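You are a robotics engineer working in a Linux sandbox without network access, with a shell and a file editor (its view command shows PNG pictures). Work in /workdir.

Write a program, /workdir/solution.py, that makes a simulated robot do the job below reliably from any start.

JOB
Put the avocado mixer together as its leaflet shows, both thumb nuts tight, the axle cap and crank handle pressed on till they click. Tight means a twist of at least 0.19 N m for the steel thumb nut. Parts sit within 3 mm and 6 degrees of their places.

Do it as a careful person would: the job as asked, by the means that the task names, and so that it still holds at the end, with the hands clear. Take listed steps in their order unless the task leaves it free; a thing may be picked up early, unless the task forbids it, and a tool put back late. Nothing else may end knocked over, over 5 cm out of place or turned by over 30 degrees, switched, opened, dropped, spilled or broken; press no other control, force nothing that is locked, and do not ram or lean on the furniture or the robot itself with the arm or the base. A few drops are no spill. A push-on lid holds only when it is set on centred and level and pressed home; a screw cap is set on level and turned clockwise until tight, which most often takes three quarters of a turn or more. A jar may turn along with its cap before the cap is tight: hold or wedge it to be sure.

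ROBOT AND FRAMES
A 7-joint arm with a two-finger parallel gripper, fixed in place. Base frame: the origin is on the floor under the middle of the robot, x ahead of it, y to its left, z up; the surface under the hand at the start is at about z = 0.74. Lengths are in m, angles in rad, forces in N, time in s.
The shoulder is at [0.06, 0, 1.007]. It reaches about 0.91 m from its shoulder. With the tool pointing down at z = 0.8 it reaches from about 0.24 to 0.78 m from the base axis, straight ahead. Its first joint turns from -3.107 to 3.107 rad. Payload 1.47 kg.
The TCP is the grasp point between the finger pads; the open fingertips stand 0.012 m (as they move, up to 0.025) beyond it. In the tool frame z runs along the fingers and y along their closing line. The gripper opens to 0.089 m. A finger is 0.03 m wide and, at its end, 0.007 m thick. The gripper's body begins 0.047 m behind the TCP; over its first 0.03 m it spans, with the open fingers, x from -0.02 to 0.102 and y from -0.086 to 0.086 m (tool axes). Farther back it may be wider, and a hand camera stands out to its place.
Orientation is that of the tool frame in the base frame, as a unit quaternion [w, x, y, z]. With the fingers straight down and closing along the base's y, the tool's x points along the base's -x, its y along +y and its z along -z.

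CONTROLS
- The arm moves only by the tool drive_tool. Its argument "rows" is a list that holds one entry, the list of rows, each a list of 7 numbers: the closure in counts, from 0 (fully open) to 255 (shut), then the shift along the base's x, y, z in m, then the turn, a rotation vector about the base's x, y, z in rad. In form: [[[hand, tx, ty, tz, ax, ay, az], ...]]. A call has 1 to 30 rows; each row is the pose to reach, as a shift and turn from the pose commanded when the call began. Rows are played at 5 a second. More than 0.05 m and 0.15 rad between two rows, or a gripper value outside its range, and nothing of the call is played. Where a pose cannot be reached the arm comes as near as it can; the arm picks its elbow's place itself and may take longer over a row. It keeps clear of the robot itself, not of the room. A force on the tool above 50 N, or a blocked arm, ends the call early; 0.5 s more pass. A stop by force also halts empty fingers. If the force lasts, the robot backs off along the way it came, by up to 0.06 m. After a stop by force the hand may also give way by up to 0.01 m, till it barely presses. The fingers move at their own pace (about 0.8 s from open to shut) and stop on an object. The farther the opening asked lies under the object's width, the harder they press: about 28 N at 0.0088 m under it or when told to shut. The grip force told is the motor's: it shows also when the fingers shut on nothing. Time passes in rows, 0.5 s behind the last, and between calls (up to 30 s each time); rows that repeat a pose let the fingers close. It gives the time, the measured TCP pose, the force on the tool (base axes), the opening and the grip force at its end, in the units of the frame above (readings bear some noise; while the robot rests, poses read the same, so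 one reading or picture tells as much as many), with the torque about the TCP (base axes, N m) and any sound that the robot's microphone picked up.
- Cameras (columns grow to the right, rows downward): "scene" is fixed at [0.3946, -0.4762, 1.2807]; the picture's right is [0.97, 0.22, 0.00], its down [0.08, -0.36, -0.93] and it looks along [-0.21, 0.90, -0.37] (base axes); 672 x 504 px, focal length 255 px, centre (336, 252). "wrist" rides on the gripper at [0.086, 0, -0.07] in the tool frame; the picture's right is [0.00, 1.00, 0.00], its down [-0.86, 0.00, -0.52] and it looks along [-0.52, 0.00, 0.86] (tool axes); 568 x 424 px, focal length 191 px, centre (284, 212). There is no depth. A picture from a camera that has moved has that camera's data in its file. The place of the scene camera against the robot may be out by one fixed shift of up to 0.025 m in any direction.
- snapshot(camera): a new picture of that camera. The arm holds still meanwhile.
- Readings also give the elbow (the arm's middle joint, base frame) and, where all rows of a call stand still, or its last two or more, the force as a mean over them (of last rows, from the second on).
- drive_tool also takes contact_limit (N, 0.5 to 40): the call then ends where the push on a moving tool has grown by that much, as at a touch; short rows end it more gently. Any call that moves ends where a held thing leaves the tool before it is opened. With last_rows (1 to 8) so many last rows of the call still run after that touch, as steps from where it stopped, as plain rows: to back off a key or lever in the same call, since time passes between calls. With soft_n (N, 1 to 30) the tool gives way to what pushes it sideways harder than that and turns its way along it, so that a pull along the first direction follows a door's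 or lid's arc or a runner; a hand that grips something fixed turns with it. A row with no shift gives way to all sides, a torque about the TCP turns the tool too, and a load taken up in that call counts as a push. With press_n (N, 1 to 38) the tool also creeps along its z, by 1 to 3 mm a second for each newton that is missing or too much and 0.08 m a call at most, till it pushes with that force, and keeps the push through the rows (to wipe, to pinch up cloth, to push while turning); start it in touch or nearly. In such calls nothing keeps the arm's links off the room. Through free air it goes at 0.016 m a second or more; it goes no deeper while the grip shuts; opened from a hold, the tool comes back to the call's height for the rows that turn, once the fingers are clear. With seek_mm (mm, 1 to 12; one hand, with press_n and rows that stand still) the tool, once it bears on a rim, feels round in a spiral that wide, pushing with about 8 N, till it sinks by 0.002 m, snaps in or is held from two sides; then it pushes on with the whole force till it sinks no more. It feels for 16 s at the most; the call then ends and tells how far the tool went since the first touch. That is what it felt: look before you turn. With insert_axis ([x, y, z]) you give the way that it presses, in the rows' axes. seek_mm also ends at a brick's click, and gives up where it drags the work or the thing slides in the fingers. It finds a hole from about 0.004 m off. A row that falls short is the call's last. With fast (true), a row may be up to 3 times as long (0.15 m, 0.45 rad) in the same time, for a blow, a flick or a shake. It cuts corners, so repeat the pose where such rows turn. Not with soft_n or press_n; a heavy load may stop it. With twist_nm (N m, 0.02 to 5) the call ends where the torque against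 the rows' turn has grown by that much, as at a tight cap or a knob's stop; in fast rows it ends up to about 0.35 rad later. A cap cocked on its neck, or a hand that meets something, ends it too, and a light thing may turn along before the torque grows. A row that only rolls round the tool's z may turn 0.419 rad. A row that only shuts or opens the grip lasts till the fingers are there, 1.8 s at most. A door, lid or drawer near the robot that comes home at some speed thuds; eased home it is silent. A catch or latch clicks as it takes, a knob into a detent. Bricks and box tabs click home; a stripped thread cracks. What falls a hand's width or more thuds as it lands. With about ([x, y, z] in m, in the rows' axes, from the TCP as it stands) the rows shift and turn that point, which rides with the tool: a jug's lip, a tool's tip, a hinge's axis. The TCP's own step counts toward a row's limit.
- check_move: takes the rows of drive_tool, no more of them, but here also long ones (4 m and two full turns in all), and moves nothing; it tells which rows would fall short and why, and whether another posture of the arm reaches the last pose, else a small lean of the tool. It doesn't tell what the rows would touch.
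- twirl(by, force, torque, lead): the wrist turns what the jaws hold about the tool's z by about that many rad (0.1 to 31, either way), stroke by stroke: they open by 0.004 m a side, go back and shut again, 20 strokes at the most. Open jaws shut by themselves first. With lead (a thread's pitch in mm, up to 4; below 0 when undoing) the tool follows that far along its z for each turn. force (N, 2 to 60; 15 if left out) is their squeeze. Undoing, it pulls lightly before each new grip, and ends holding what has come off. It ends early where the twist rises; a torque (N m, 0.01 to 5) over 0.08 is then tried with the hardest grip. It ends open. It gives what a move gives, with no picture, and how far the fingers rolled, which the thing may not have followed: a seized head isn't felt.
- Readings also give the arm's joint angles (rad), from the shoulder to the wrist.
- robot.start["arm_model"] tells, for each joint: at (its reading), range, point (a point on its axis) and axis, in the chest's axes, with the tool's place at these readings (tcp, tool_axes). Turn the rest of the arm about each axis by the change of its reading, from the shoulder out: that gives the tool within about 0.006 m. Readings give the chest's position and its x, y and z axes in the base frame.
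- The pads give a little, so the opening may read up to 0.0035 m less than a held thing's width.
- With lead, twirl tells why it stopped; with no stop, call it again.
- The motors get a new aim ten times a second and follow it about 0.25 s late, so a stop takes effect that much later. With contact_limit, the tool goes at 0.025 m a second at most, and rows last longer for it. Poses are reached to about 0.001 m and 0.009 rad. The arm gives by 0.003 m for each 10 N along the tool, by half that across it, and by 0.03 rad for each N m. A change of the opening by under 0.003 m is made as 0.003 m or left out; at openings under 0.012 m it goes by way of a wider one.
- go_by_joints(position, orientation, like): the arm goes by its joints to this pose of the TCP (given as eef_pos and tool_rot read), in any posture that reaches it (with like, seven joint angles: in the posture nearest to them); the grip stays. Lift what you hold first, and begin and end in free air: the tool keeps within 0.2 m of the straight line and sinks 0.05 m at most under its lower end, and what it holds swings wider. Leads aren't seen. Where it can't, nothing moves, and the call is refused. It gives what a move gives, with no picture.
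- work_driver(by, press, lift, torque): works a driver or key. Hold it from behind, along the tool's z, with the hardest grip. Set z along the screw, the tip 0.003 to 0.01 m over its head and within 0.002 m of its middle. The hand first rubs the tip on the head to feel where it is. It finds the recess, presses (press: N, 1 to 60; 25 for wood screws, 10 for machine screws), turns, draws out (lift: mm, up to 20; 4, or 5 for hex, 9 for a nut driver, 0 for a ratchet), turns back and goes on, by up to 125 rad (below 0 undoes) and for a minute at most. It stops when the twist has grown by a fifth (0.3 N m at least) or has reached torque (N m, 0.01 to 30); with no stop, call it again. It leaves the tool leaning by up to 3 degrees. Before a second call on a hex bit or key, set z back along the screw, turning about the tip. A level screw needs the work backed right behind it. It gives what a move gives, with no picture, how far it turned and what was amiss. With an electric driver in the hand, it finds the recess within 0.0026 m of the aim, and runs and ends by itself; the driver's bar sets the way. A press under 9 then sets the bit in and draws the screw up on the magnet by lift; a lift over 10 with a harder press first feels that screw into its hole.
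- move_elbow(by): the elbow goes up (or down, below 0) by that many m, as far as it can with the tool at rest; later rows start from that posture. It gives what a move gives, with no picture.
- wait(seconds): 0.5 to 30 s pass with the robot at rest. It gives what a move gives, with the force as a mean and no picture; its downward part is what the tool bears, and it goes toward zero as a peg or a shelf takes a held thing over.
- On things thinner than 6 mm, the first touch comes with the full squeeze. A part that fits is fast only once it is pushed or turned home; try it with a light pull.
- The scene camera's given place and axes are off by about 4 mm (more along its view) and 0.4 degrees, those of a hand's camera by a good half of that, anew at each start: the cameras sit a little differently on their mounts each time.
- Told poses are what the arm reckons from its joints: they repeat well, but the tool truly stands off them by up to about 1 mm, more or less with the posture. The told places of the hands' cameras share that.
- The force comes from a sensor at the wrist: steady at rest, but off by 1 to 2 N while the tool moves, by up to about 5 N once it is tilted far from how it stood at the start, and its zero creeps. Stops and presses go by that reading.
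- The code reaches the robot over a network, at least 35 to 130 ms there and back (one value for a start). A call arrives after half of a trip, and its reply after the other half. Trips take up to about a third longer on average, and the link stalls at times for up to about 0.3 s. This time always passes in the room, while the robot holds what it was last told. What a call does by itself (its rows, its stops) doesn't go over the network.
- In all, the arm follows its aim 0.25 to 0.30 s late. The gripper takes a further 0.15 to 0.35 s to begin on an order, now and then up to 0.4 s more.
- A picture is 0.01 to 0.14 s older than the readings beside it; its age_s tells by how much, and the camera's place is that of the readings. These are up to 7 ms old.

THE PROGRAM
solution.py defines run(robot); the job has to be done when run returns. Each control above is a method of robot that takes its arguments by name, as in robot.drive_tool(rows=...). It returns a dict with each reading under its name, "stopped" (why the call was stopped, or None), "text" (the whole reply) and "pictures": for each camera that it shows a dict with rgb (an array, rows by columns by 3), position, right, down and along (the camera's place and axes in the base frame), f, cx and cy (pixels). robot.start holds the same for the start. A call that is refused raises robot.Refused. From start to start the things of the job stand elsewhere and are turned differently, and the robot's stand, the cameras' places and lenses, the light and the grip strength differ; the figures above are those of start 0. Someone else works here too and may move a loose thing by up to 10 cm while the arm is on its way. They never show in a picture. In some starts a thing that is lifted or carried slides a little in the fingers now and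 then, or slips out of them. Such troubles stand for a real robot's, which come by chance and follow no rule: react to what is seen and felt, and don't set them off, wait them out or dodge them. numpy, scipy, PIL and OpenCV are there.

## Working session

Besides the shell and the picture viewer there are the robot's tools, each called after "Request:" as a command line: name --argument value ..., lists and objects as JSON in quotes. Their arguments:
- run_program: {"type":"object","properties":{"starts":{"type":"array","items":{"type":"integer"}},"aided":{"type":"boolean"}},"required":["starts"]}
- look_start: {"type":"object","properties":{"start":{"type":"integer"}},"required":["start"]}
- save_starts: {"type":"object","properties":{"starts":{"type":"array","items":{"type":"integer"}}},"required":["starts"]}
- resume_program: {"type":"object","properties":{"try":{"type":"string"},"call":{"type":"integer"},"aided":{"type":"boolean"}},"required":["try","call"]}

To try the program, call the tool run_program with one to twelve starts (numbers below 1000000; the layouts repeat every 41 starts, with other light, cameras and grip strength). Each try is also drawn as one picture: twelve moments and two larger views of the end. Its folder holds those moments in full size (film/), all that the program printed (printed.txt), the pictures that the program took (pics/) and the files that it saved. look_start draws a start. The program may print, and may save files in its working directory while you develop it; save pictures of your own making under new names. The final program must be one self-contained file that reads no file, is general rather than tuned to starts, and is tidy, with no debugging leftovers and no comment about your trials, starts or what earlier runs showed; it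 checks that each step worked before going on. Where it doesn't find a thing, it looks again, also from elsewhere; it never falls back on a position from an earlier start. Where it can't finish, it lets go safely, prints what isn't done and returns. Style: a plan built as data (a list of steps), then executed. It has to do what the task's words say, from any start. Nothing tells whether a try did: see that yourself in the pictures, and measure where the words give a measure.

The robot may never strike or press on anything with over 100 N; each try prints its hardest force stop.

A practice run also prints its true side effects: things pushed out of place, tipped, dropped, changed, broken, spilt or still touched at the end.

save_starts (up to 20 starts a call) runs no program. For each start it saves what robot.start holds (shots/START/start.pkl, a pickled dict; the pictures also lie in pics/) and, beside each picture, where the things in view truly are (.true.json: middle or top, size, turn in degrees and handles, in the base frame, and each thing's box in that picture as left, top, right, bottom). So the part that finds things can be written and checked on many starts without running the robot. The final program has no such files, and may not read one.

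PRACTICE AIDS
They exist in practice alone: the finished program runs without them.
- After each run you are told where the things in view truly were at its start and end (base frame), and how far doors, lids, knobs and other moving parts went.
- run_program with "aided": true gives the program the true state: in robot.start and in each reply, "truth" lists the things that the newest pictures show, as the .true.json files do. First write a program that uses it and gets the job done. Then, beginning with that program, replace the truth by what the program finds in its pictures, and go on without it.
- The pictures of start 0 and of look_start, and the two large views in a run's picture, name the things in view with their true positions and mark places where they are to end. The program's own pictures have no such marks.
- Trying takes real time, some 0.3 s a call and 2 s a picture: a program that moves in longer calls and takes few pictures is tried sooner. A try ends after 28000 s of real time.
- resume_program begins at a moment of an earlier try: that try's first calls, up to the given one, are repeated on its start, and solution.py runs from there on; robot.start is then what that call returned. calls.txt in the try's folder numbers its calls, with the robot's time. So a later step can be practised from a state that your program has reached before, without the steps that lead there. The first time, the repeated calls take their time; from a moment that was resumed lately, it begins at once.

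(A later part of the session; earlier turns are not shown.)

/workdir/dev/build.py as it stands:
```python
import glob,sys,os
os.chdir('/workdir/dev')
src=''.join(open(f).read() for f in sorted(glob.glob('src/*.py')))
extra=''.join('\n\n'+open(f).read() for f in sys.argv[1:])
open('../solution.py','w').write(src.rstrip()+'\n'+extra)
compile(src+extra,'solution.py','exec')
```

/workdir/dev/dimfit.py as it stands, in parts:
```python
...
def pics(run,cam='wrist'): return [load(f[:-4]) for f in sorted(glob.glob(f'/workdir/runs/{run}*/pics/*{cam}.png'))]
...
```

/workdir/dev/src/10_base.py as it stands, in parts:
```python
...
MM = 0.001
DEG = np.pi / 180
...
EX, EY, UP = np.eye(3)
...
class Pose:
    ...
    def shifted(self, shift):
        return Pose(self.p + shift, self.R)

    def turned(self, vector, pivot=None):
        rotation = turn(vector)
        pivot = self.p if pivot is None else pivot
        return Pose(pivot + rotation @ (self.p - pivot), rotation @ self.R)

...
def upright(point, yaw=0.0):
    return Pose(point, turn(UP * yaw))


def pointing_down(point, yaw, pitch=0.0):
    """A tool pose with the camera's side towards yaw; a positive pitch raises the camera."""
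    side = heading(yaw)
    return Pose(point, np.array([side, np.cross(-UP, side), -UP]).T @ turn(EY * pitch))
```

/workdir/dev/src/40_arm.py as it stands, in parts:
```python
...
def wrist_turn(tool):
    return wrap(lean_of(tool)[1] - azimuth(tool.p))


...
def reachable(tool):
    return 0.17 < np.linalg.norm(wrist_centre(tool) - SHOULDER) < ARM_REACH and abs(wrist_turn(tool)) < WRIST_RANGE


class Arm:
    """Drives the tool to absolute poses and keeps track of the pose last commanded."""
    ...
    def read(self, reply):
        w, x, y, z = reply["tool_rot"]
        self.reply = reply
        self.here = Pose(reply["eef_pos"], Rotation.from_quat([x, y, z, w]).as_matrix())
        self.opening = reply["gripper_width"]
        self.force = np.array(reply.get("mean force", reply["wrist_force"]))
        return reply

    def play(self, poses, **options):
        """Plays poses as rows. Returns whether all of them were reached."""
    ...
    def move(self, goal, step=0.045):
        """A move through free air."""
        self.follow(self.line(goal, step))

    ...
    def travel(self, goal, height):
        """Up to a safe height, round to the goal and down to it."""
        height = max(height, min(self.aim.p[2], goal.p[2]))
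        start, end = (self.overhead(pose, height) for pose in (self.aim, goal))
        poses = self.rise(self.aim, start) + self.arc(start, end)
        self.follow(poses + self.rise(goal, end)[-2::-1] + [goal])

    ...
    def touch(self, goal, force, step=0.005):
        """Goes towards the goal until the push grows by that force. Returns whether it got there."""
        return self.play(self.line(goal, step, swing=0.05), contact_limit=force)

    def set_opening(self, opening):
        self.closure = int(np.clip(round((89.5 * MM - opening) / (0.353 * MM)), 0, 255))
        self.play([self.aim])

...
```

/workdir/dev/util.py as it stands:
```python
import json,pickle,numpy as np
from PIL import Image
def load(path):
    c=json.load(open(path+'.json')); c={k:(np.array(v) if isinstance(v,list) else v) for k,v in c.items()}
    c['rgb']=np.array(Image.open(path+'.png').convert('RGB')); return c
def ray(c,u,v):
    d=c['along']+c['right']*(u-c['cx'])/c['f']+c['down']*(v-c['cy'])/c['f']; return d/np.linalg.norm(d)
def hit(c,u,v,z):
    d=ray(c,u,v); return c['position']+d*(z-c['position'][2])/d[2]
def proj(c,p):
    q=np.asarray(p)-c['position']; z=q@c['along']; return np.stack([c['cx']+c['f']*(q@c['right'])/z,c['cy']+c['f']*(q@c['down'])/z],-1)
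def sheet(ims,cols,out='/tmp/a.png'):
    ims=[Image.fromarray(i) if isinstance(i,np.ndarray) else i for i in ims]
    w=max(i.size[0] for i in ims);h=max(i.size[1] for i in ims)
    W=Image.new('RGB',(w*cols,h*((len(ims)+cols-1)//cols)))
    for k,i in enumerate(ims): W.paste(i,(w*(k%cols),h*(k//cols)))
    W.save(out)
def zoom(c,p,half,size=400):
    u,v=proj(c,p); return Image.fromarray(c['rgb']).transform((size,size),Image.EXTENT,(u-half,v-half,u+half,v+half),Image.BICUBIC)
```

```bash
cd /workdir; grep -v -E '^(time_s|eef_pos|tool_rot|wrist_force|mean force|ft_torque|gripper_|joint|elbow)' runs/010_start0/printed.txt | grep -v -E '^ +(down|lift|open|hover) ' | cut -c1-170
```

```text
cal [-2.16 0.87 -0.31] [-1.78 0.50 0.72] [0.41530666 0.444396   0.74      ] -59.17496573252958
bowl
  fit bowl moved [-0.01 0.30 0.49] in stand [-268.43 26.71 0.49] top [-268.20 26.78 76.49] yaw 59.2 tilt 0.2 score 0.80
  cost 0.96 place cam yaw 150
    shut t=41 dz=2.32 dxy [-0.33 0.96] F [0.14 -0.01 1.40] T [0.26, 0.0, 0.02] w=4.3  
  in hand [-0.52 2.19 0.14] [-1.46 0.27 -0.19] score 0.62 aim [0.00 0.00 0.00]
    enter t=52 dz=5.81 dxy [1.04 0.18] F [-0.10 0.20 0.50] T [-0.07, -0.06, 0.01] w=4.3 stopped in row 4: the force on the tool changed by as much a 
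    rest t=53 dz=5.81 dxy [0.14 -0.02] F [0.36 -0.02 0.17] T [-0.02, -0.04, 0.02] w=4.3  
    seek t=70 dz=-2.49 dxy [3.04 4.28] F [2.03 0.91 6.99] T [0.15, 0.14, 0.0] w=4.3  
the tool went since the first touch: [0.0023
    seat t=71 dz=-2.59 dxy [3.24 4.48] F [1.80 -3.70 14.40] T [0.05, 0.26, 0.04] w=4.3  
    rest t=72 dz=-2.59 dxy [3.24 4.58] F [1.68 -3.53 14.04] T [0.05, 0.27, 0.04] w=4.3  
  fit stand moved [-0.13 0.27 0.67] in stand [0.00 0.00 0.00] top [0.00 0.00 182.00] yaw -0.0 tilt 0.0 score 0.43
  fit bowl moved [-0.56 -0.92 -0.60] in stand [0.50 -0.95 9.80] top [0.83 -0.71 85.80] yaw 165.0 tilt 0.3 score 0.80
paddle
  fit paddle moved [0.25 0.10 0.72] in stand [-264.67 -198.65 10.05] top [-264.62 -199.15 150.05] yaw 20.0 tilt 0.2 score 0.70
  cost 0.10 place cam yaw 90
    shut t=96 dz=-0.52 dxy [-0.34 0.12] F [-0.01 -0.03 0.40] T [0.02, -0.04, -0.01] w=10.0  
  in hand [-0.51 0.61 0.08] [0.15 -0.05 0.16] score 0.60 aim [0.00 0.00 0.00]
    enter t=103 dz=14.05 dxy [-0.08 0.33] F [0.10 -0.50 -0.70] T [-0.05, -0.01, -0.01] w=10.0  
    seat t=105 dz=0.05 dxy [0.82 0.83] F [0.20 0.10 0.30] T [0.04, -0.02, -0.01] w=10.0 stopped in row 5: the force on the tool changed by as much a 
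    rest t=106 dz=0.05 dxy [0.32 0.63] F [0.56 -0.05 0.02] T [0.08, -0.06, -0.01] w=10.0  
  fit stand moved [0.15 0.08 0.08] in stand [0.00 0.00 0.00] top [-0.00 0.00 182.00] yaw 0.0 tilt 0.0 score 0.44
  fit paddle moved [-0.27 -0.74 0.35] in stand [0.50 -0.61 14.35] top [0.82 -0.82 154.35] yaw -0.4 tilt 0.2 score 0.69
splash guard
  fit splash guard moved [0.21 0.36 0.73] in stand [201.97 31.80 -0.01] top [201.93 31.84 22.99] yaw 59.1 tilt 0.1 score 0.74
  cost 1.01 place cam yaw 105
    shut t=129 dz=0.32 dxy [-0.03 0.36] F [0.37 -0.02 0.30] T [0.06, 0.03, 0.01] w=25.9  
  in hand [-0.18 0.78 -0.04] [0.07 -0.61 0.00] score 0.65 aim [-0.29 -1.13 0.00]
    enter t=137 dz=69.88 dxy [-0.47 -0.90] F [0.00 0.00 -1.00] T [0.0, 0.0, -0.01] w=25.9  
    seat t=141 dz=-1.02 dxy [-0.37 -0.40] F [0.10 0.00 0.70] T [-0.04, 0.01, -0.01] w=25.9 stopped in row 16: the force on the tool changed by as much  
    rest t=142 dz=-1.02 dxy [-0.37 -0.30] F [-0.02 -0.12 0.49] T [-0.04, 0.02, -0.01] w=25.9  
  fit stand moved [-0.09 0.00 0.17] in stand [0.00 0.00 0.00] top [0.00 -0.00 182.00] yaw -0.0 tilt 0.0 score 0.40
  fit paddle moved [-0.17 0.44 -1.23] in stand [0.03 -0.53 13.13] top [0.74 -0.86 153.12] yaw -0.3 tilt 0.3 score 0.45
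  fit splash guard moved [0.35 -0.19 -1.07] in stand [0.34 0.20 79.93] top [0.44 0.19 102.93] yaw 75.0 tilt 0.2 score 0.74
gear deck
  fit gear deck moved [0.26 -0.51 -0.38] in stand [49.07 -127.08 13.72] top [49.08 -127.06 25.72] yaw 13.0 tilt 0.1 score 0.65
  cost 53.27 place cam yaw 180
    shut t=165 dz=-0.03 dxy [0.09 0.20] F [0.17 0.04 0.46] T [0.04, 0.13, 0.06] w=44.0  
  in hand [-0.17 0.41 -0.22] [-0.07 -0.02 -0.01] score 0.66 aim [0.00 0.00 0.00]
    enter t=171 dz=66.60 dxy [0.14 -0.18] F [0.30 0.30 -0.90] T [-0.05, 0.05, -0.01] w=44.0  
    seat t=173 dz=50.80 dxy [0.04 -0.08] F [-0.20 -0.30 -1.50] T [0.01, -0.03, -0.02] w=44.0 stopped in row 6: the force on the tool changed by as much a 
    rest t=174 dz=50.70 dxy [0.24 -0.08] F [-0.24 -0.72 -0.88] T [0.01, 0.0, 0.0] w=44.0  
    seek2 t=182 dz=-1.40 dxy [-0.46 -0.58] F [0.49 -1.29 3.37] T [-0.13, 0.02, -0.05] w=44.0 stopped in row 5: it sank and bears again, or is held from t 
the tool went since the first touch: [-0.0009
  fit stand moved [0.21 -0.28 -0.22] in stand [0.00 0.00 0.00] top [0.00 -0.00 182.00] yaw -0.0 tilt 0.0 score 0.38
  fit paddle moved [0.86 -0.05 0.18] in stand [0.51 0.18 13.31] top [0.63 -0.93 153.30] yaw -1.3 tilt 0.5 score 0.47
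  fit gear deck moved [-0.49 -0.29 -0.86] in stand [0.00 -0.57 111.14] top [0.03 -0.38 123.14] yaw -0.0 tilt 0.9 score 0.64
bushing
  fit bushing moved [-0.19 0.25 0.03] in stand [408.18 -171.87 -0.60] top [408.18 -171.87 17.40] yaw 59.2 tilt 0.0 score 0.78
  cost 1.06 place cam yaw 105
    shut t=210 dz=-0.19 dxy [0.59 -0.16] F [0.17 0.09 0.36] T [0.03, 0.07, 0.0] w=21.9  
  in hand [-1.15 0.26 -0.09] [0.09 -0.51 0.00] score 0.59 aim [-0.48 -1.02 0.00]
    enter t=218 dz=36.83 dxy [-0.15 -1.37] F [-0.20 0.00 0.00] T [0.0, -0.04, -0.01] w=21.9  
    seat t=220 dz=7.83 dxy [-0.55 -0.27] F [-0.10 -0.20 0.10] T [-0.02, 0.07, -0.02] w=21.9 stopped in row 8: the force on the tool changed by as much a 
    rest t=221 dz=7.83 dxy [-0.45 -0.17] F [-0.23 -0.10 -0.28] T [0.0, 0.04, -0.01] w=21.9  
    seek2 t=238 dz=2.63 dxy [-1.15 -0.87] F [0.24 0.60 7.81] T [-0.02, -0.02, 0.0] w=21.9  
the tool went since the first touch: [-0.000
  fit stand moved [-0.21 0.07 -0.05] in stand [0.00 0.00 0.00] top [0.00 0.00 182.00] yaw -0.0 tilt 0.0 score 0.39
  fit paddle moved [-0.16 -0.18 0.38] in stand [0.59 -0.04 13.69] top [0.40 -0.87 153.69] yaw -1.5 tilt 0.4 score 0.54
  fit gear deck moved [0.11 -0.56 -0.23] in stand [0.53 -0.76 110.91] top [0.57 -0.56 122.91] yaw -0.0 tilt 1.0 score 0.64
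  fit bushing moved [-0.56 -0.85 3.65] in stand [0.44 -0.91 117.65] top [0.59 -0.86 135.65] yaw 135.0 tilt 0.5 score 0.73
short axle
  fit short axle moved [-0.18 -0.99 0.25] in stand [231.93 -104.10 5.65] top [231.19 -103.79 58.64] yaw 59.2 tilt 0.9 score 0.66
  cost 0.46 place cam yaw 105
    shut t=262 dz=-0.62 dxy [0.02 0.24] F [0.37 0.26 0.23] T [-0.01, 0.02, -0.02] w=8.1  
  in hand [0.48 0.69 0.03] [-0.06 0.56 0.00] score 0.45 aim [0.00 0.00 0.00]
    enter t=271 dz=9.29 dxy [0.23 0.11] F [-1.10 -0.90 4.60] T [-0.09, 0.04, -0.02] w=8.1  
    seat t=272 dz=9.49 dxy [1.63 0.61] F [0.40 0.30 0.60] T [0.01, 0.03, -0.01] w=8.1 stopped in row 3: the force on the tool changed by as much a 
    rest t=273 dz=9.39 dxy [0.03 -0.09] F [0.33 0.34 -0.08] T [-0.05, 0.04, 0.0] w=8.1  
    seek2 t=291 dz=-1.41 dxy [0.63 0.21] F [-0.94 0.04 7.60] T [-0.18, 0.14, -0.03] w=8.1  
the tool went since the first touch: [0.0004,
  fit stand moved [-0.02 0.16 0.06] in stand [0.00 0.00 0.00] top [-0.00 0.00 182.00] yaw -0.0 tilt 0.0 score 0.38
  fit paddle moved [-0.18 0.07 -0.00] in stand [0.43 -0.16 13.68] top [0.46 -0.85 153.68] yaw -1.0 tilt 0.3 score 0.56
  fit gear deck moved [0.32 0.05 0.03] in stand [0.66 -0.46 110.94] top [0.71 -0.23 122.94] yaw 0.1 tilt 1.1 score 0.63
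  fit short axle moved [-0.21 -0.30 -0.31] in stand [32.16 -0.33 113.69] top [32.48 -0.35 166.69] yaw 15.0 tilt 0.4 score 0.44
crank axle
  fit crank axle moved [0.67 0.36 0.19] in stand [278.56 -110.87 5.54] top [278.74 -111.68 96.54] yaw -11.0 tilt 0.5 score 0.44
  cost 0.44 place cam yaw 90
    shut t=312 dz=-0.78 dxy [-0.49 0.29] F [0.10 0.41 -0.05] T [-0.03, -0.01, -0.01] w=8.9  
  in hand [2.68 0.52 0.17] [0.11 1.88 -0.12] score 0.44 aim [0.00 0.00 0.00]
    enter t=319 dz=5.97 dxy [-0.06 0.33] F [-0.10 0.20 -0.60] T [-0.03, -0.03, -0.01] w=8.9  
    seat t=321 dz=-0.43 dxy [0.34 0.53] F [0.20 0.30 0.30] T [-0.04, 0.05, -0.01] w=8.9 stopped in row 3: the force on the tool changed by as much a 
    rest t=322 dz=-0.43 dxy [0.34 0.63] F [0.04 0.33 0.13] T [-0.06, 0.05, -0.01] w=8.9  
  fit stand moved [0.21 -0.31 -0.03] in stand [0.00 0.00 0.00] top [0.00 0.00 182.00] yaw -0.0 tilt 0.0 score 0.39
  fit paddle moved [0.02 -0.00 -0.59] in stand [0.45 -0.14 13.10] top [0.30 -0.90 153.10] yaw -0.9 tilt 0.3 score 0.55
  fit gear deck moved [-0.03 -0.06 0.04] in stand [0.69 -0.51 110.98] top [0.76 -0.28 122.98] yaw 0.0 tilt 1.1 score 0.61
  fit short axle moved [-0.16 -0.00 -0.09] in stand [32.08 -0.47 113.60] top [32.54 -0.49 166.60] yaw 15.0 tilt 0.5 score 0.46
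  fit crank axle moved [-0.02 -0.60 -0.95] in stand [64.50 -0.32 113.05] top [64.90 -0.68 204.05] yaw 32.0 tilt 0.4 score 0.47
small gear
  fit small gear moved [0.07 0.33 0.95] in stand [-295.64 -102.66 0.25] top [-295.63 -102.65 21.25] yaw -156.3 tilt 0.0 score 0.67
  cost 1.63 place cam yaw 120
    shut t=346 dz=0.26 dxy [-0.27 0.17] F [-0.25 0.47 -0.11] T [-0.08, -0.07, -0.01] w=15.1  
  in hand [1.37 0.20 0.29] [0.04 1.87 -0.00] score 0.47 aim [-0.63 -0.72 0.00]
    enter t=355 dz=18.86 dxy [-0.39 -0.49] F [0.10 0.20 0.10] T [-0.04, 0.02, -0.01] w=15.1  
    seat t=357 dz=4.16 dxy [-0.59 0.11] F [-0.20 0.20 0.30] T [-0.1, 0.01, -0.01] w=15.1 stopped in row 6: the force on the tool changed by as much a 
    rest t=358 dz=4.16 dxy [-0.59 0.11] F [-0.16 0.26 0.09] T [-0.08, -0.03, -0.01] w=15.1  
    seek2 t=375 dz=3.16 dxy [0.11 0.51] F [-0.50 -0.42 7.91] T [-0.13, -0.03, 0.0] w=15.1  
the tool went since the first touch: [0.0006, 0.0
  fit stand moved [-0.11 0.00 0.07] in stand [0.00 0.00 0.00] top [0.00 0.00 182.00] yaw -0.0 tilt 0.0 score 0.38
  fit paddle moved [0.00 0.00 0.00] in stand [0.45 -0.14 13.10] top [0.30 -0.90 153.10] yaw -0.9 tilt 0.3 score 0.00
  fit gear deck moved [0.41 0.56 0.09] in stand [0.42 0.13 111.07] top [0.48 0.39 123.07] yaw 0.0 tilt 1.3 score 0.61
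  fit short axle moved [0.53 0.16 -0.27] in stand [32.21 0.07 113.33] top [32.43 0.17 166.33] yaw 15.0 tilt 0.3 score 0.47
  fit crank axle moved [0.50 0.37 -0.43] in stand [64.44 0.29 112.61] top [64.68 -0.04 203.61] yaw 31.2 tilt 0.3 score 0.48
  fit small gear moved [0.45 0.24 2.40] in stand [0.02 0.51 134.40] top [-0.03 0.31 155.40] yaw -152.1 tilt 0.6 score 0.66
double gear
  fit double gear moved [-0.11 -0.24 0.43] in stand [2.72 -293.52 -0.22] top [2.72 -293.50 36.28] yaw 59.2 tilt 0.0 score 0.52
  cost 1.13 place cam yaw 180
    shut t=400 dz=-0.42 dxy [0.20 0.04] F [-0.12 0.04 0.39] T [-0.01, -0.03, -0.01] w=15.7  
  in hand [-0.51 0.26 -0.08] [0.05 0.63 -0.00] score 0.42 aim [0.36 -0.29 0.00]
    enter t=409 dz=39.48 dxy [0.80 0.20] F [-0.20 0.60 -0.10] T [-0.09, -0.04, -0.02] w=15.7  
    seat t=412 dz=0.68 dxy [0.80 -0.30] F [0.80 -0.80 0.00] T [-0.09, -0.01, -0.01] w=15.7 stopped in row 10: the force on the tool changed by as much  
    rest t=413 dz=1.18 dxy [0.90 0.10] F [0.63 -0.79 -0.28] T [-0.08, -0.02, -0.02] w=15.7  
  fit stand moved [-0.16 -0.00 -0.11] in stand [0.00 0.00 0.00] top [-0.00 0.00 182.00] yaw -0.0 tilt 0.0 score 0.39
  fit paddle moved [0.00 0.00 0.00] in stand [0.45 -0.14 13.10] top [0.30 -0.90 153.10] yaw -0.9 tilt 0.3 score 0.00
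  fit gear deck moved [-0.39 0.30 0.03] in stand [-0.03 -0.05 111.10] top [-0.01 0.21 123.10] yaw -0.0 tilt 1.2 score 0.59
  fit short axle moved [-0.09 -0.00 -0.43] in stand [32.16 -0.01 112.90] top [32.33 0.00 165.90] yaw 15.0 tilt 0.2 score 0.75
  fit crank axle moved [-0.19 -0.27 -0.40] in stand [64.57 -0.01 112.21] top [64.56 -0.17 203.21] yaw 30.8 tilt 0.1 score 0.51
  fit double gear moved [0.58 -0.06 0.77] in stand [32.35 0.46 124.77] top [32.39 0.07 161.26] yaw 105.0 tilt 0.6 score 0.36
drive gear
  fit drive gear moved [-0.15 0.28 0.28] in stand [256.88 -226.84 -0.23] top [256.88 -226.84 36.37] yaw 71.1 tilt 0.0 score 0.53
  cost 3.04 place cam yaw 45
    shut t=442 dz=0.13 dxy [0.77 -0.07] F [-0.33 -0.17 0.15] T [0.01, -0.04, -0.02] w=15.9  
  in hand [0.80 0.21 0.01] [0.01 0.74 0.01] score 0.34 aim [0.12 -0.60 0.00]
    enter t=449 dz=77.95 dxy [0.57 -0.64] F [0.00 0.40 0.00] T [-0.07, -0.01, -0.01] w=15.9  
    seat t=453 dz=-0.35 dxy [0.37 0.56] F [0.20 0.20 1.00] T [-0.07, 0.05, -0.01] w=15.9 stopped in row 17: the force on the tool changed by as much  
    rest t=454 dz=-0.35 dxy [0.47 0.56] F [-0.01 0.38 0.76] T [-0.06, 0.0, -0.01] w=15.9  
  fit stand moved [0.04 0.14 0.02] in stand [0.00 0.00 0.00] top [0.00 0.00 182.00] yaw -0.0 tilt 0.0 score 0.38
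  fit paddle moved [0.00 0.00 0.00] in stand [0.45 -0.14 13.10] top [0.30 -0.90 153.10] yaw -0.9 tilt 0.3 score 0.00
  fit gear deck moved [-0.16 0.05 0.21] in stand [-0.16 -0.16 111.32] top [-0.16 0.14 123.31] yaw -0.1 tilt 1.4 score 0.61
  fit short axle moved [0.08 -0.00 -0.24] in stand [32.20 0.05 112.66] top [32.42 0.01 165.66] yaw 15.0 tilt 0.2 score 0.74
  fit crank axle moved [0.05 0.68 0.32] in stand [64.01 0.38 112.53] top [64.49 -0.14 203.53] yaw 30.2 tilt 0.5 score 0.48
  fit drive gear moved [0.53 0.01 -0.47] in stand [64.26 0.46 123.53] top [64.32 0.32 160.13] yaw 120.7 tilt 0.3 score 0.36
first sleeve
  fit first sleeve moved [-0.10 0.11 0.17] in stand [313.13 -8.06 -0.44] top [313.17 -8.01 37.56] yaw 59.2 tilt 0.1 score 0.65
  cost 1.01 place cam yaw 120
    shut t=478 dz=0.03 dxy [-0.16 0.02] F [0.15 0.16 0.33] T [0.01, 0.04, -0.01] w=16.7  
  in hand [-0.11 0.84 0.16] [0.20 0.23 -0.00] score 0.51 aim [0.00 0.00 0.00]
    enter t=486 dz=54.78 dxy [-0.65 0.01] F [0.00 0.40 0.10] T [-0.07, -0.01, -0.02] w=16.7  
    seat t=489 dz=-0.62 dxy [0.05 0.21] F [0.20 0.20 0.90] T [-0.06, 0.04, -0.02] w=16.7 stopped in row 13: the force on the tool changed by as much  
    rest t=490 dz=-0.62 dxy [0.05 0.21] F [0.08 0.37 0.61] T [-0.08, 0.01, -0.02] w=16.7  
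  fit stand moved [0.01 -0.18 -0.01] in stand [0.00 0.00 0.00] top [0.00 0.00 182.00] yaw -0.0 tilt 0.0 score 0.36
  fit paddle moved [0.00 0.00 0.00] in stand [0.45 -0.14 13.10] top [0.30 -0.90 153.10] yaw -0.9 tilt 0.3 score 0.00
  fit gear deck moved [-0.03 -0.13 -0.07] in stand [-0.06 -0.25 111.25] top [-0.06 0.12 123.24] yaw -0.1 tilt 1.8 score 0.61
  fit short axle moved [0.01 0.02 0.30] in stand [32.19 0.08 112.96] top [32.39 0.01 165.96] yaw 15.0 tilt 0.2 score 0.74
  fit crank axle moved [-0.32 0.44 -0.01] in stand [63.47 0.33 112.52] top [64.39 -0.15 203.51] yaw 29.8 tilt 0.7 score 0.49
  fit first sleeve moved [-0.17 0.60 -0.73] in stand [-100.61 0.16 123.27] top [-100.43 0.13 161.27] yaw 105.0 tilt 0.3 score 0.62
second sleeve
  fit second sleeve moved [-0.10 -0.36 -0.25] in stand [354.46 -167.84 -0.76] top [354.38 -167.85 37.24] yaw 59.2 tilt 0.1 score 0.65
  cost 1.10 place cam yaw 150
    shut t=515 dz=-0.25 dxy [-0.02 0.20] F [-0.07 0.38 0.45] T [-0.03, -0.03, -0.02] w=16.7  
  in hand [-0.83 0.17 -0.12] [0.17 0.50 -0.00] score 0.48 aim [0.00 0.00 0.00]
    enter t=522 dz=54.82 dxy [-0.35 0.18] F [0.00 0.60 0.50] T [-0.1, -0.01, -0.02] w=16.7  
    seat t=526 dz=-0.88 dxy [0.05 0.38] F [-0.20 0.50 1.10] T [-0.13, 0.01, -0.02] w=16.7 stopped in row 13: the force on the tool changed by as much  
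    rest t=527 dz=-0.88 dxy [0.05 0.28] F [-0.06 0.83 0.55] T [-0.14, -0.03, -0.02] w=16.7  
  fit stand moved [0.03 0.10 0.01] in stand [0.00 0.00 0.00] top [0.00 0.00 182.00] yaw -0.0 tilt 0.0 score 0.34
  fit paddle moved [0.00 0.00 0.00] in stand [0.45 -0.14 13.10] top [0.30 -0.90 153.10] yaw -0.9 tilt 0.3 score 0.00
  fit gear deck moved [0.18 -0.15 -0.10] in stand [0.16 -0.18 111.14] top [0.19 0.15 123.14] yaw -0.1 tilt 1.6 score 0.61
  fit short axle moved [0.06 0.03 0.46] in stand [32.19 0.14 113.43] top [32.36 0.04 166.42] yaw 15.0 tilt 0.2 score 0.75
  fit crank axle moved [0.28 0.07 -0.00] in stand [63.55 0.61 112.51] top [64.45 -0.13 203.51] yaw 29.9 tilt 0.8 score 0.49
  fit second sleeve moved [0.21 -0.77 -0.58] in stand [100.77 -0.21 123.42] top [100.85 -0.23 161.42] yaw 135.0 tilt 0.1 score 0.52
top plate
  fit top plate moved [0.12 -0.41 0.33] in stand [65.23 -198.86 14.77] top [65.23 -198.85 20.77] yaw 13.0 tilt 0.1 score 0.86
  cost 0.30 place cam yaw 180
    shut t=552 dz=-0.23 dxy [0.15 -0.01] F [0.18 0.32 0.41] T [0.01, 0.06, 0.01] w=34.0  
  in hand [-0.31 0.35 -0.09] [-0.03 0.14 0.00] score 0.87 aim [0.00 0.00 0.00]
    enter t=559 dz=39.66 dxy [-0.10 0.16] F [0.10 0.30 -0.20] T [-0.05, 0.01, -0.02] w=34.0  
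    seat t=562 dz=3.26 dxy [-0.10 0.56] F [-0.10 0.30 -0.40] T [-0.07, 0.01, -0.04] w=34.0 stopped in row 10: the force on the tool changed by as much  
    rest t=563 dz=3.46 dxy [-0.00 0.56] F [-0.07 -0.04 -0.52] T [-0.1, 0.03, -0.03] w=34.0  
    seek2 t=580 dz=-0.44 dxy [0.20 -0.14] F [-1.16 0.50 7.48] T [-0.12, 0.02, 0.71] w=34.3  
the tool went since the first touch: [-0.0
  fit stand moved [0.09 -0.22 0.13] in stand [0.00 0.00 0.00] top [0.00 -0.00 182.00] yaw -0.0 tilt 0.0 score 0.31
  fit paddle moved [0.00 0.00 0.00] in stand [0.45 -0.14 13.10] top [0.30 -0.90 153.10] yaw -0.9 tilt 0.3 score 0.00
  fit gear deck moved [-0.09 -0.04 0.65] in stand [0.15 -0.28 111.79] top [0.25 0.23 123.78] yaw -0.3 tilt 2.4 score 0.67
  fit short axle moved [0.00 0.00 0.00] in stand [32.19 0.14 113.43] top [32.36 0.04 166.42] yaw 15.0 tilt 0.2 score 0.00
  fit crank axle moved [-0.35 0.20 0.21] in stand [63.20 0.41 112.72] top [64.39 -0.13 203.71] yaw 31.0 tilt 0.8 score 0.63
  fit top plate moved [0.05 -0.26 -0.20] in stand [0.25 -0.09 161.80] top [0.25 -0.01 167.80] yaw -0.4 tilt 0.7 score 0.85
first nut
  fit first nut moved [-0.02 0.26 -0.17] in stand [389.68 -75.06 -0.85] top [389.68 -75.04 12.45] yaw 59.4 tilt 0.0 score 0.75
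  cost 0.54 place cam yaw 120
    shut t=610 dz=-0.58 dxy [0.31 0.23] F [-0.14 0.27 0.47] T [-0.02, -0.04, -0.01] w=25.9  
  in hand [-0.63 0.50 -0.11] [0.12 0.27 -0.00] score 0.49 aim [0.00 0.00 0.00]
    enter t=619 dz=10.90 dxy [0.21 0.46] F [-0.50 -0.50 0.20] T [-0.14, 0.04, -0.01] w=25.9  
```

View /workdir/runs/010_start0/film.png

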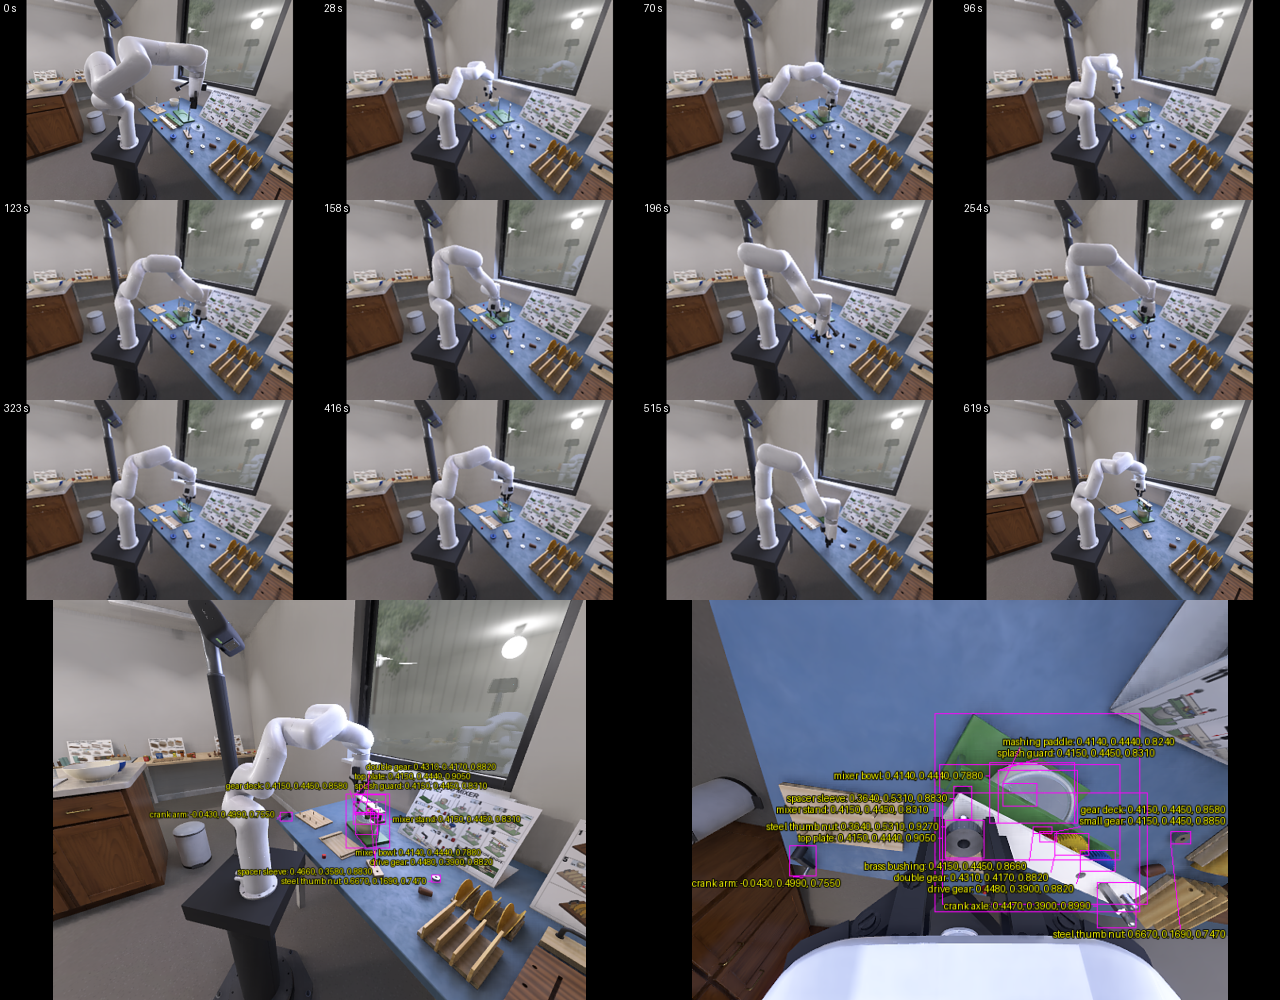

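```bash
cd /workdir/dev; grep -n -E 'snapshot' ../runs/010_start0/calls.txt | awk '{printf "%s:%s ", $1, $2}' | sed 's/[0-9]*:\([0-9]*\):/\1@/g'; ls ../runs/010_start0/pics | grep wrist.png | tr '\n' ' ' | sed 's/_wrist.png//g'; cat > t1.py <<'E'
from dimfit import *
C=pics('010')[1:]
def z(c,p,h):
    im=np.array(zoom(c,p,h,450)).astype(float); return (255*(im/255)**.75).astype(np.uint8)
# per step 5 pictures after 4 calibration ones
k=lambda s,i:C[4+5*s+i]
S=upright((.4153,.4444,.74),-59.2*DEG)
Z=[z(k(4,0),(.477,.007,.75),28),z(k(4,1),(.477,.007,.75),28),z(k(4,2),S((0,0,.168)),50),z(k(4,4),S((0,0,.135)),35),z(k(5,2),S((0,0,.135)),45),z(k(6,2),S((0,0,.135)),45),z(k(7,2),S((0,0,.15)),55),z(k(8,2),S((0.01,0,.15)),65),z(k(9,2),S((0.03,0,.15)),65),z(k(10,2),S((0.0,0,.15)),65),z(k(11,2),S((0.03,0,.15)),65),z(k(13,2),S((-.1,0,.18)),50)]
sheet(Z,4)
E
python t1.py
```

```text
4@11.8 6@15.1 8@18.4 10@21.7 12@28.2 14@31.7 20@50.1 29@79.6 31@82.7 33@86.7 35@89.8 41@101.9 48@111.3 50@115.1 52@118.9 54@122.8 60@134.8 67@146.6 69@149.7 71@154.0 73@158.3 79@169.4 87@188.3 89@191.4 92@197.2 95@202.5 102@216.5 110@243.3 112@246.4 114@250.6 117@255.3 125@269.7 133@296.0 135@299.1 137@303.2 139@306.5 145@317.8 152@327.1 154@330.8 156@336.3 158@340.4 164@352.6 172@381.0 174@384.7 176@390.1 178@394.6 184@407.6 191@420.1 193@423.9 195@428.9 198@434.6 204@447.3 211@459.4 213@463.2 215@468.2 217@472.3 223@484.2 230@495.2 232@498.9 234@504.1 237@509.2 243@521.1 250@533.3 252@537.0 254@541.9 256@546.3 262@557.4 271@587.3 274@591.9 277@598.3 280@603.5 287@617.9 000 005 008 011 013 016 018 027 038 041 043 046 054 062 065 067 070 077 085 088 090 093 100 109 111 115 118 126 136 138 140 144 153 162 164 166 168 175 183 185 187 190 196 205 207 209 211 218 226 228 230 233 240 247 250 252 254 260 268 270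 272 275 282 289 291 293 296 302 312 315 318 321 329 
```

View /tmp/a.png

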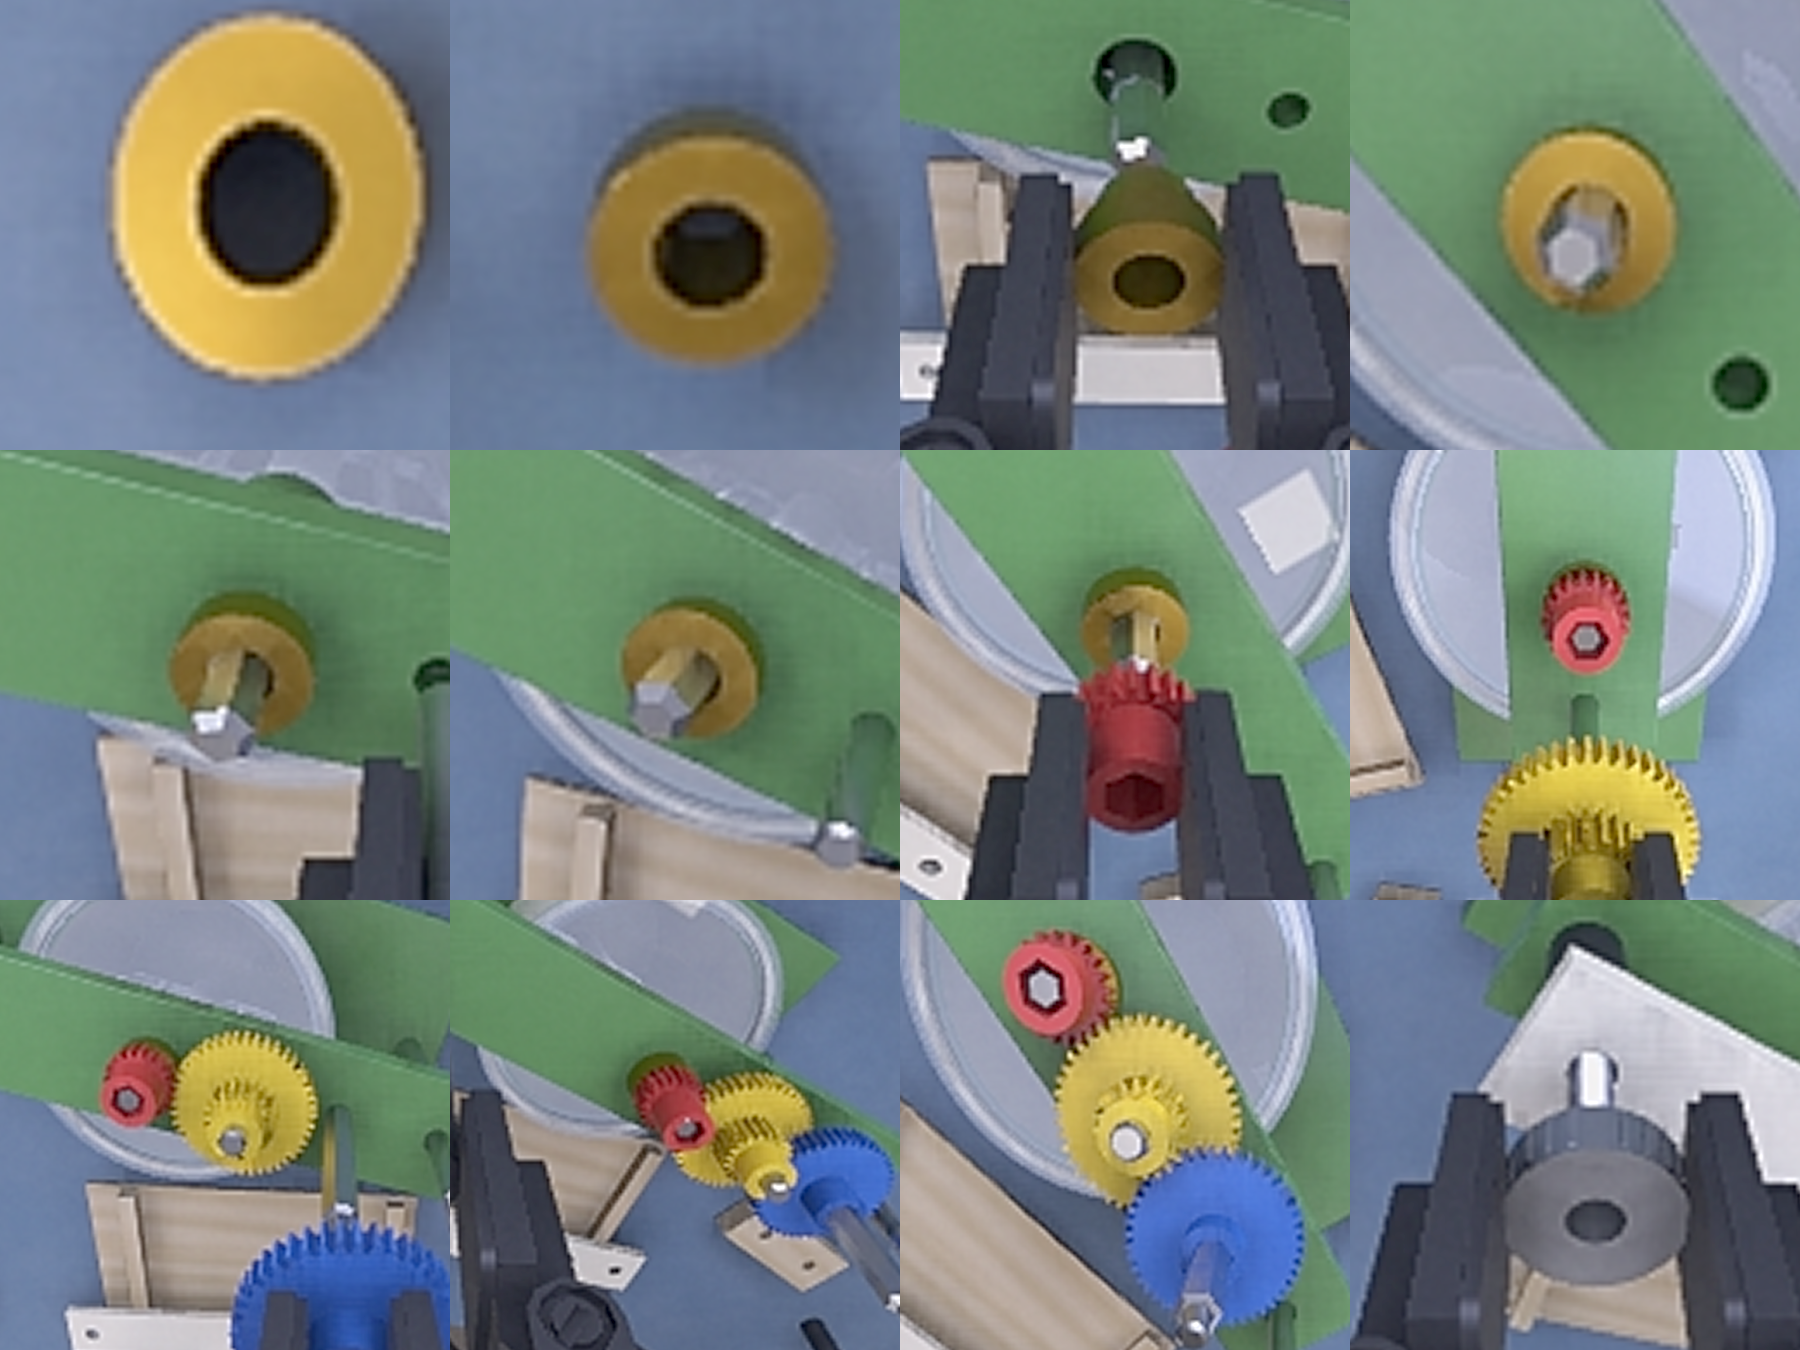

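```bash
cd /workdir/dev
cat > t_b.py <<'E'
def f3(v): return '['+' '.join('%.2f'%x for x in v)+']'
def run(robot):
    a=Arm(robot); a.closure=255; z0=a.here.p[2]
    def log(tag): print(tag,'t=%.0f'%a.reply['time_s'],'dz=%.2f'%((a.here.p[2]-z0)/MM),'yaw %.0f'%(a.here.yaw/DEG),'F',f3(a.force),a.reply['ft_torque'],'w=%.1f'%(a.opening/MM),a.reply['stopped'],[l for l in a.reply['text'].split('\n') if 'sound' in l or 'went' in l])
    if robot.start['time_s']<300:
        print(robot.start['text'][-700:])
        for n in (8,12,16,22,28):
            a.play([a.aim]*7,press_n=n); log(n)
        a.move(a.aim.shifted(UP*(z0-.003-a.aim.p[2]+.001))); a.set_opening(.03); a.move(a.aim.shifted(UP*.03))
    else:
        a.touch(a.aim.shifted(-UP*.012),5,.003); log('touch')
        for k in range(4):
            a.play([a.aim.turned(-UP*.25*i) for i in range(1,5)],press_n=5); log('roll')
        a.read(robot.twirl(by=6.28,force=20,lead=2,torque=.1)); print(a.reply['text']); log('twirl')
E
python build.py t_b.py
```

```text
(no output)
```

Request:
resume_program --try "010_start0" --call 106

```text
start 0: the program ran to its end; ended at 252 s after 8 calls; force stops 0; side effects: none; picture: runs/011_start0/film.png
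truly, at the start (base frame, m): mixer stand middle [0.415, 0.445, 0.831], turned -59.0 degrees; mixer bowl middle [0.3, 0.689, 0.778], turned 84.0 degrees; splash guard middle [0.546, 0.288, 0.751], turned -46.0 degrees; mashing paddle middle [0.108, 0.57, 0.82], turned -39.0 degrees; gear deck middle [0.331, 0.338, 0.761], turned -46.0 degrees; top plate middle [0.277, 0.287, 0.758], turned -46.0 degrees; short axle middle [0.444, 0.193, 0.772], turned -69.0 degrees; crank axle middle [0.462, 0.149, 0.791], turned -69.0 degrees; brass bushing middle [0.477, 0.007, 0.749], turned -86.0 degrees; double gear middle [0.164, 0.292, 0.758], turned -137.0 degrees; drive gear middle [0.352, 0.108, 0.758], turned 41.0 degrees; spacer sleeve middle [0.452, 0.055, 0.759], turned -12.0 degrees; spacer sleeve middle [0.568, 0.172, 0.759], turned 130.0 degrees; crank arm middle [-0.043, 0.499, 0.755], turned -127.0 degrees; steel thumb nut middle [0.667, 0.169, 0.747], turned -121.0 degrees; steel thumb nut middle [0.549, 0.071, 0.747], turned -136.0 degrees
truly, at the end (base frame, m): mixer stand middle [0.415, 0.445, 0.831], turned -59.0 degrees; mixer bowl middle [0.414, 0.444, 0.788], turned -167.0 degrees; splash guard middle [0.415, 0.445, 0.831], turned -30.0 degrees; mashing paddle middle [0.415, 0.444, 0.824], turned -60.0 degrees; gear deck middle [0.415, 0.444, 0.858], turned -59.0 degrees; top plate middle [0.277, 0.287, 0.758], turned -46.0 degrees; short axle middle [0.444, 0.193, 0.772], turned -69.0 degrees; crank axle middle [0.462, 0.149, 0.791], turned -69.0 degrees; brass bushing middle [0.415, 0.444, 0.867], turned -11.0 degrees; small gear middle [0.175, 0.646, 0.75], turned 175.0 degrees; double gear middle [0.164, 0.292, 0.758], turned -137.0 degrees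; drive gear middle [0.352, 0.108, 0.758], turned 41.0 degrees; spacer sleeve middle [0.452, 0.055, 0.759], turned -12.0 degrees; spacer sleeve middle [0.568, 0.172, 0.759], turned 130.0 degrees; crank arm middle [-0.043, 0.499, 0.755], turned -127.0 degrees; steel thumb nut middle [0.667, 0.169, 0.747], turned -121.0 degrees
time_s: 238.4
eef_pos: [0.4147, 0.4439, 0.894]
tool_rot: [-0.001, 0.918, 0.395, 0.003]
wrist_force: [-1.1, -0.4, 8.7]
mean force: [0.24, 0.6, 7.81]
ft_torque: [-0.02, -0.02, 0.0]
gripper_width: 0.0219
gripper_force: 28.4
joint angles: [1.241, 0.419, -0.398, 1.742, 0.185, 1.012, -0.038]
elbow: [0.1319, 0.1479, 1.255]
joints allow a turn about the tool's z of: [3.491, -3.142]
the tool went since the first touch: [-0.0009, -0.0009, -0.0051]
chest position: [-0.0001, -0.0001, 1.0072]
chest axes: [[1.0, 0.0, 0.0001], [0.0, 1.0, 0.0001], [-0.0001, -0.0001, 1.0]]
8 t=240 dz=0.00 yaw 46 F [0.04 1.41 7.64] [0.05, -0.01, 0.1] w=21.9 None []
12 t=242 dz=0.00 yaw 46 F [-1.18 0.02 11.06] [-0.06, 0.1, 0.1] w=21.9 None []
16 t=244 dz=-0.10 yaw 46 F [-2.79 -1.74 15.28] [-0.12, 0.1, 0.04] w=21.9 None []
22 t=246 dz=-4.70 yaw 46 F [-2.57 -2.27 18.51] [-0.13, 0.15, 0.01] w=21.9 None []
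28 t=248 dz=-4.80 yaw 46 F [-4.44 -5.36 26.67] [-0.34, 0.29, 0.02] w=21.9 None []
```

Request:
resume_program --try "010_start0" --call 288

```text
start 0: the program ran to its end; ended at 664 s after 6 calls; force stops 0; side effects: none; picture: runs/012_start0/film.png
truly, at the start (base frame, m): mixer stand middle [0.415, 0.445, 0.831], turned -59.0 degrees; mixer bowl middle [0.3, 0.689, 0.778], turned 84.0 degrees; splash guard middle [0.546, 0.288, 0.751], turned -46.0 degrees; mashing paddle middle [0.108, 0.57, 0.82], turned -39.0 degrees; gear deck middle [0.331, 0.338, 0.761], turned -46.0 degrees; top plate middle [0.277, 0.287, 0.758], turned -46.0 degrees; short axle middle [0.444, 0.193, 0.772], turned -69.0 degrees; crank axle middle [0.462, 0.149, 0.791], turned -69.0 degrees; brass bushing middle [0.477, 0.007, 0.749], turned -86.0 degrees; double gear middle [0.164, 0.292, 0.758], turned -137.0 degrees; drive gear middle [0.352, 0.108, 0.758], turned 41.0 degrees; spacer sleeve middle [0.452, 0.055, 0.759], turned -12.0 degrees; spacer sleeve middle [0.568, 0.172, 0.759], turned 130.0 degrees; crank arm middle [-0.043, 0.499, 0.755], turned -127.0 degrees; steel thumb nut middle [0.667, 0.169, 0.747], turned -121.0 degrees; steel thumb nut middle [0.549, 0.071, 0.747], turned -136.0 degrees
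truly, at the end (base frame, m): mixer stand middle [0.416, 0.446, 0.831], turned -60.0 degrees; mixer bowl middle [0.415, 0.446, 0.788], turned -169.0 degrees; splash guard middle [0.416, 0.446, 0.831], turned -31.0 degrees; mashing paddle middle [0.415, 0.446, 0.824], turned -61.0 degrees; gear deck middle [0.416, 0.447, 0.858], turned -60.0 degrees; top plate middle [0.416, 0.446, 0.905], turned -61.0 degrees; short axle middle [0.432, 0.419, 0.88], turned -119.0 degrees; crank axle middle [0.448, 0.391, 0.899], turned -29.0 degrees; brass bushing middle [0.416, 0.446, 0.866], turned -11.0 degrees; small gear middle [0.416, 0.446, 0.885], turned 179.0 degrees; double gear middle [0.432, 0.418, 0.882], turned -90.0 degrees; drive gear middle [0.448, 0.391, 0.882], turned 91.0 degrees; spacer sleeve middle [0.465, 0.359, 0.883], turned 62.0 degrees; spacer sleeve middle [0.366, 0.533, 0.883], turned 174.0 degrees; crank arm middle [-0.043, 0.499, 0.755], turned -127.0 degrees; steel thumb nut middle [0.667, 0.169, 0.747], turned -121.0 degrees
touch t=621 dz=-4.70 yaw 61 F [0.30 0.30 0.60] [-0.06, 0.08, -0.02] w=25.9 stopped in row 4: the force on the tool changed by as much as was asked; the commanded pose now lies on the row's line, as far along as the tool got []
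roll t=622 dz=-4.90 yaw 3 F [-1.10 -2.00 4.00] [-0.06, 0.08, 0.01] w=25.9 None []
roll t=624 dz=-5.10 yaw -54 F [-1.30 -3.80 3.30] [-0.03, 0.05, 0.01] w=25.9 None []
roll t=625 dz=-5.20 yaw -111 F [-3.30 -3.80 4.30] [-0.16, 0.03, 0.02] w=25.9 None []
roll t=626 dz=-9.70 yaw -149 F [-1.50 -3.70 -7.40] [0.01, 0.17, 0.01] w=25.7 None []
time_s: 663.9
eef_pos: [0.366, 0.5327, 0.9352]
tool_rot: [0.0, 0.963, 0.27, -0.003]
wrist_force: [0.1, 0.6, 0.3]
mean force: [0.13, 0.44, 0.3]
ft_torque: [-0.09, 0.01, -0.01]
gripper_width: 0.0383
gripper_force: 0.0
joint angles: [1.506, 0.609, -0.639, 1.407, 0.372, 1.25, 0.29]
elbow: [0.1041, 0.1999, 1.2229]
chest position: [-0.0, -0.0, 1.0072]
chest axes: [[1.0, 0.0, 0.0], [0.0, 1.0, 0.0], [0.0, 0.0, 1.0]]
fingers rolled: 6.283
strokes: 4
twirl t=664 dz=-12.30 yaw 31 F [0.13 0.44 0.30] [-0.09, 0.01, -0.01] w=38.3 None []
```

```bash
cd /workdir/dev; tail -8 ../runs/012_start0/calls.txt; cat > t_b.py <<'E'
def run(robot):
    a=Arm(robot); a.closure=145
    a.move(a.aim.shifted(UP*.06)); a.set_opening(.089)
    S=upright((.416,.446,.74),-60*DEG)
    for p,yaw,pitch in (((.04,-.05,.15),-65,-45),((0.0,-.05,.14),-60,-50),((-.09,-.035,.19),-60,-45),((.09,-.05,.19),-115,-45)):
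        g=pointing_down(S(p),S.yaw+yaw*DEG,pitch*DEG); print(wrist_turn(g),reachable(g))
        if not reachable(g): continue
        a.travel(g,1.02); robot.snapshot(camera='wrist')
E
python build.py t_b.py
```

```text
287 617.9 s snapshot
288 619.3 s drive_tool
289 620.8 s drive_tool
290 622.3 s drive_tool
291 623.7 s drive_tool
292 625.0 s drive_tool
293 626.4 s drive_tool
294 663.9 s twirl
```

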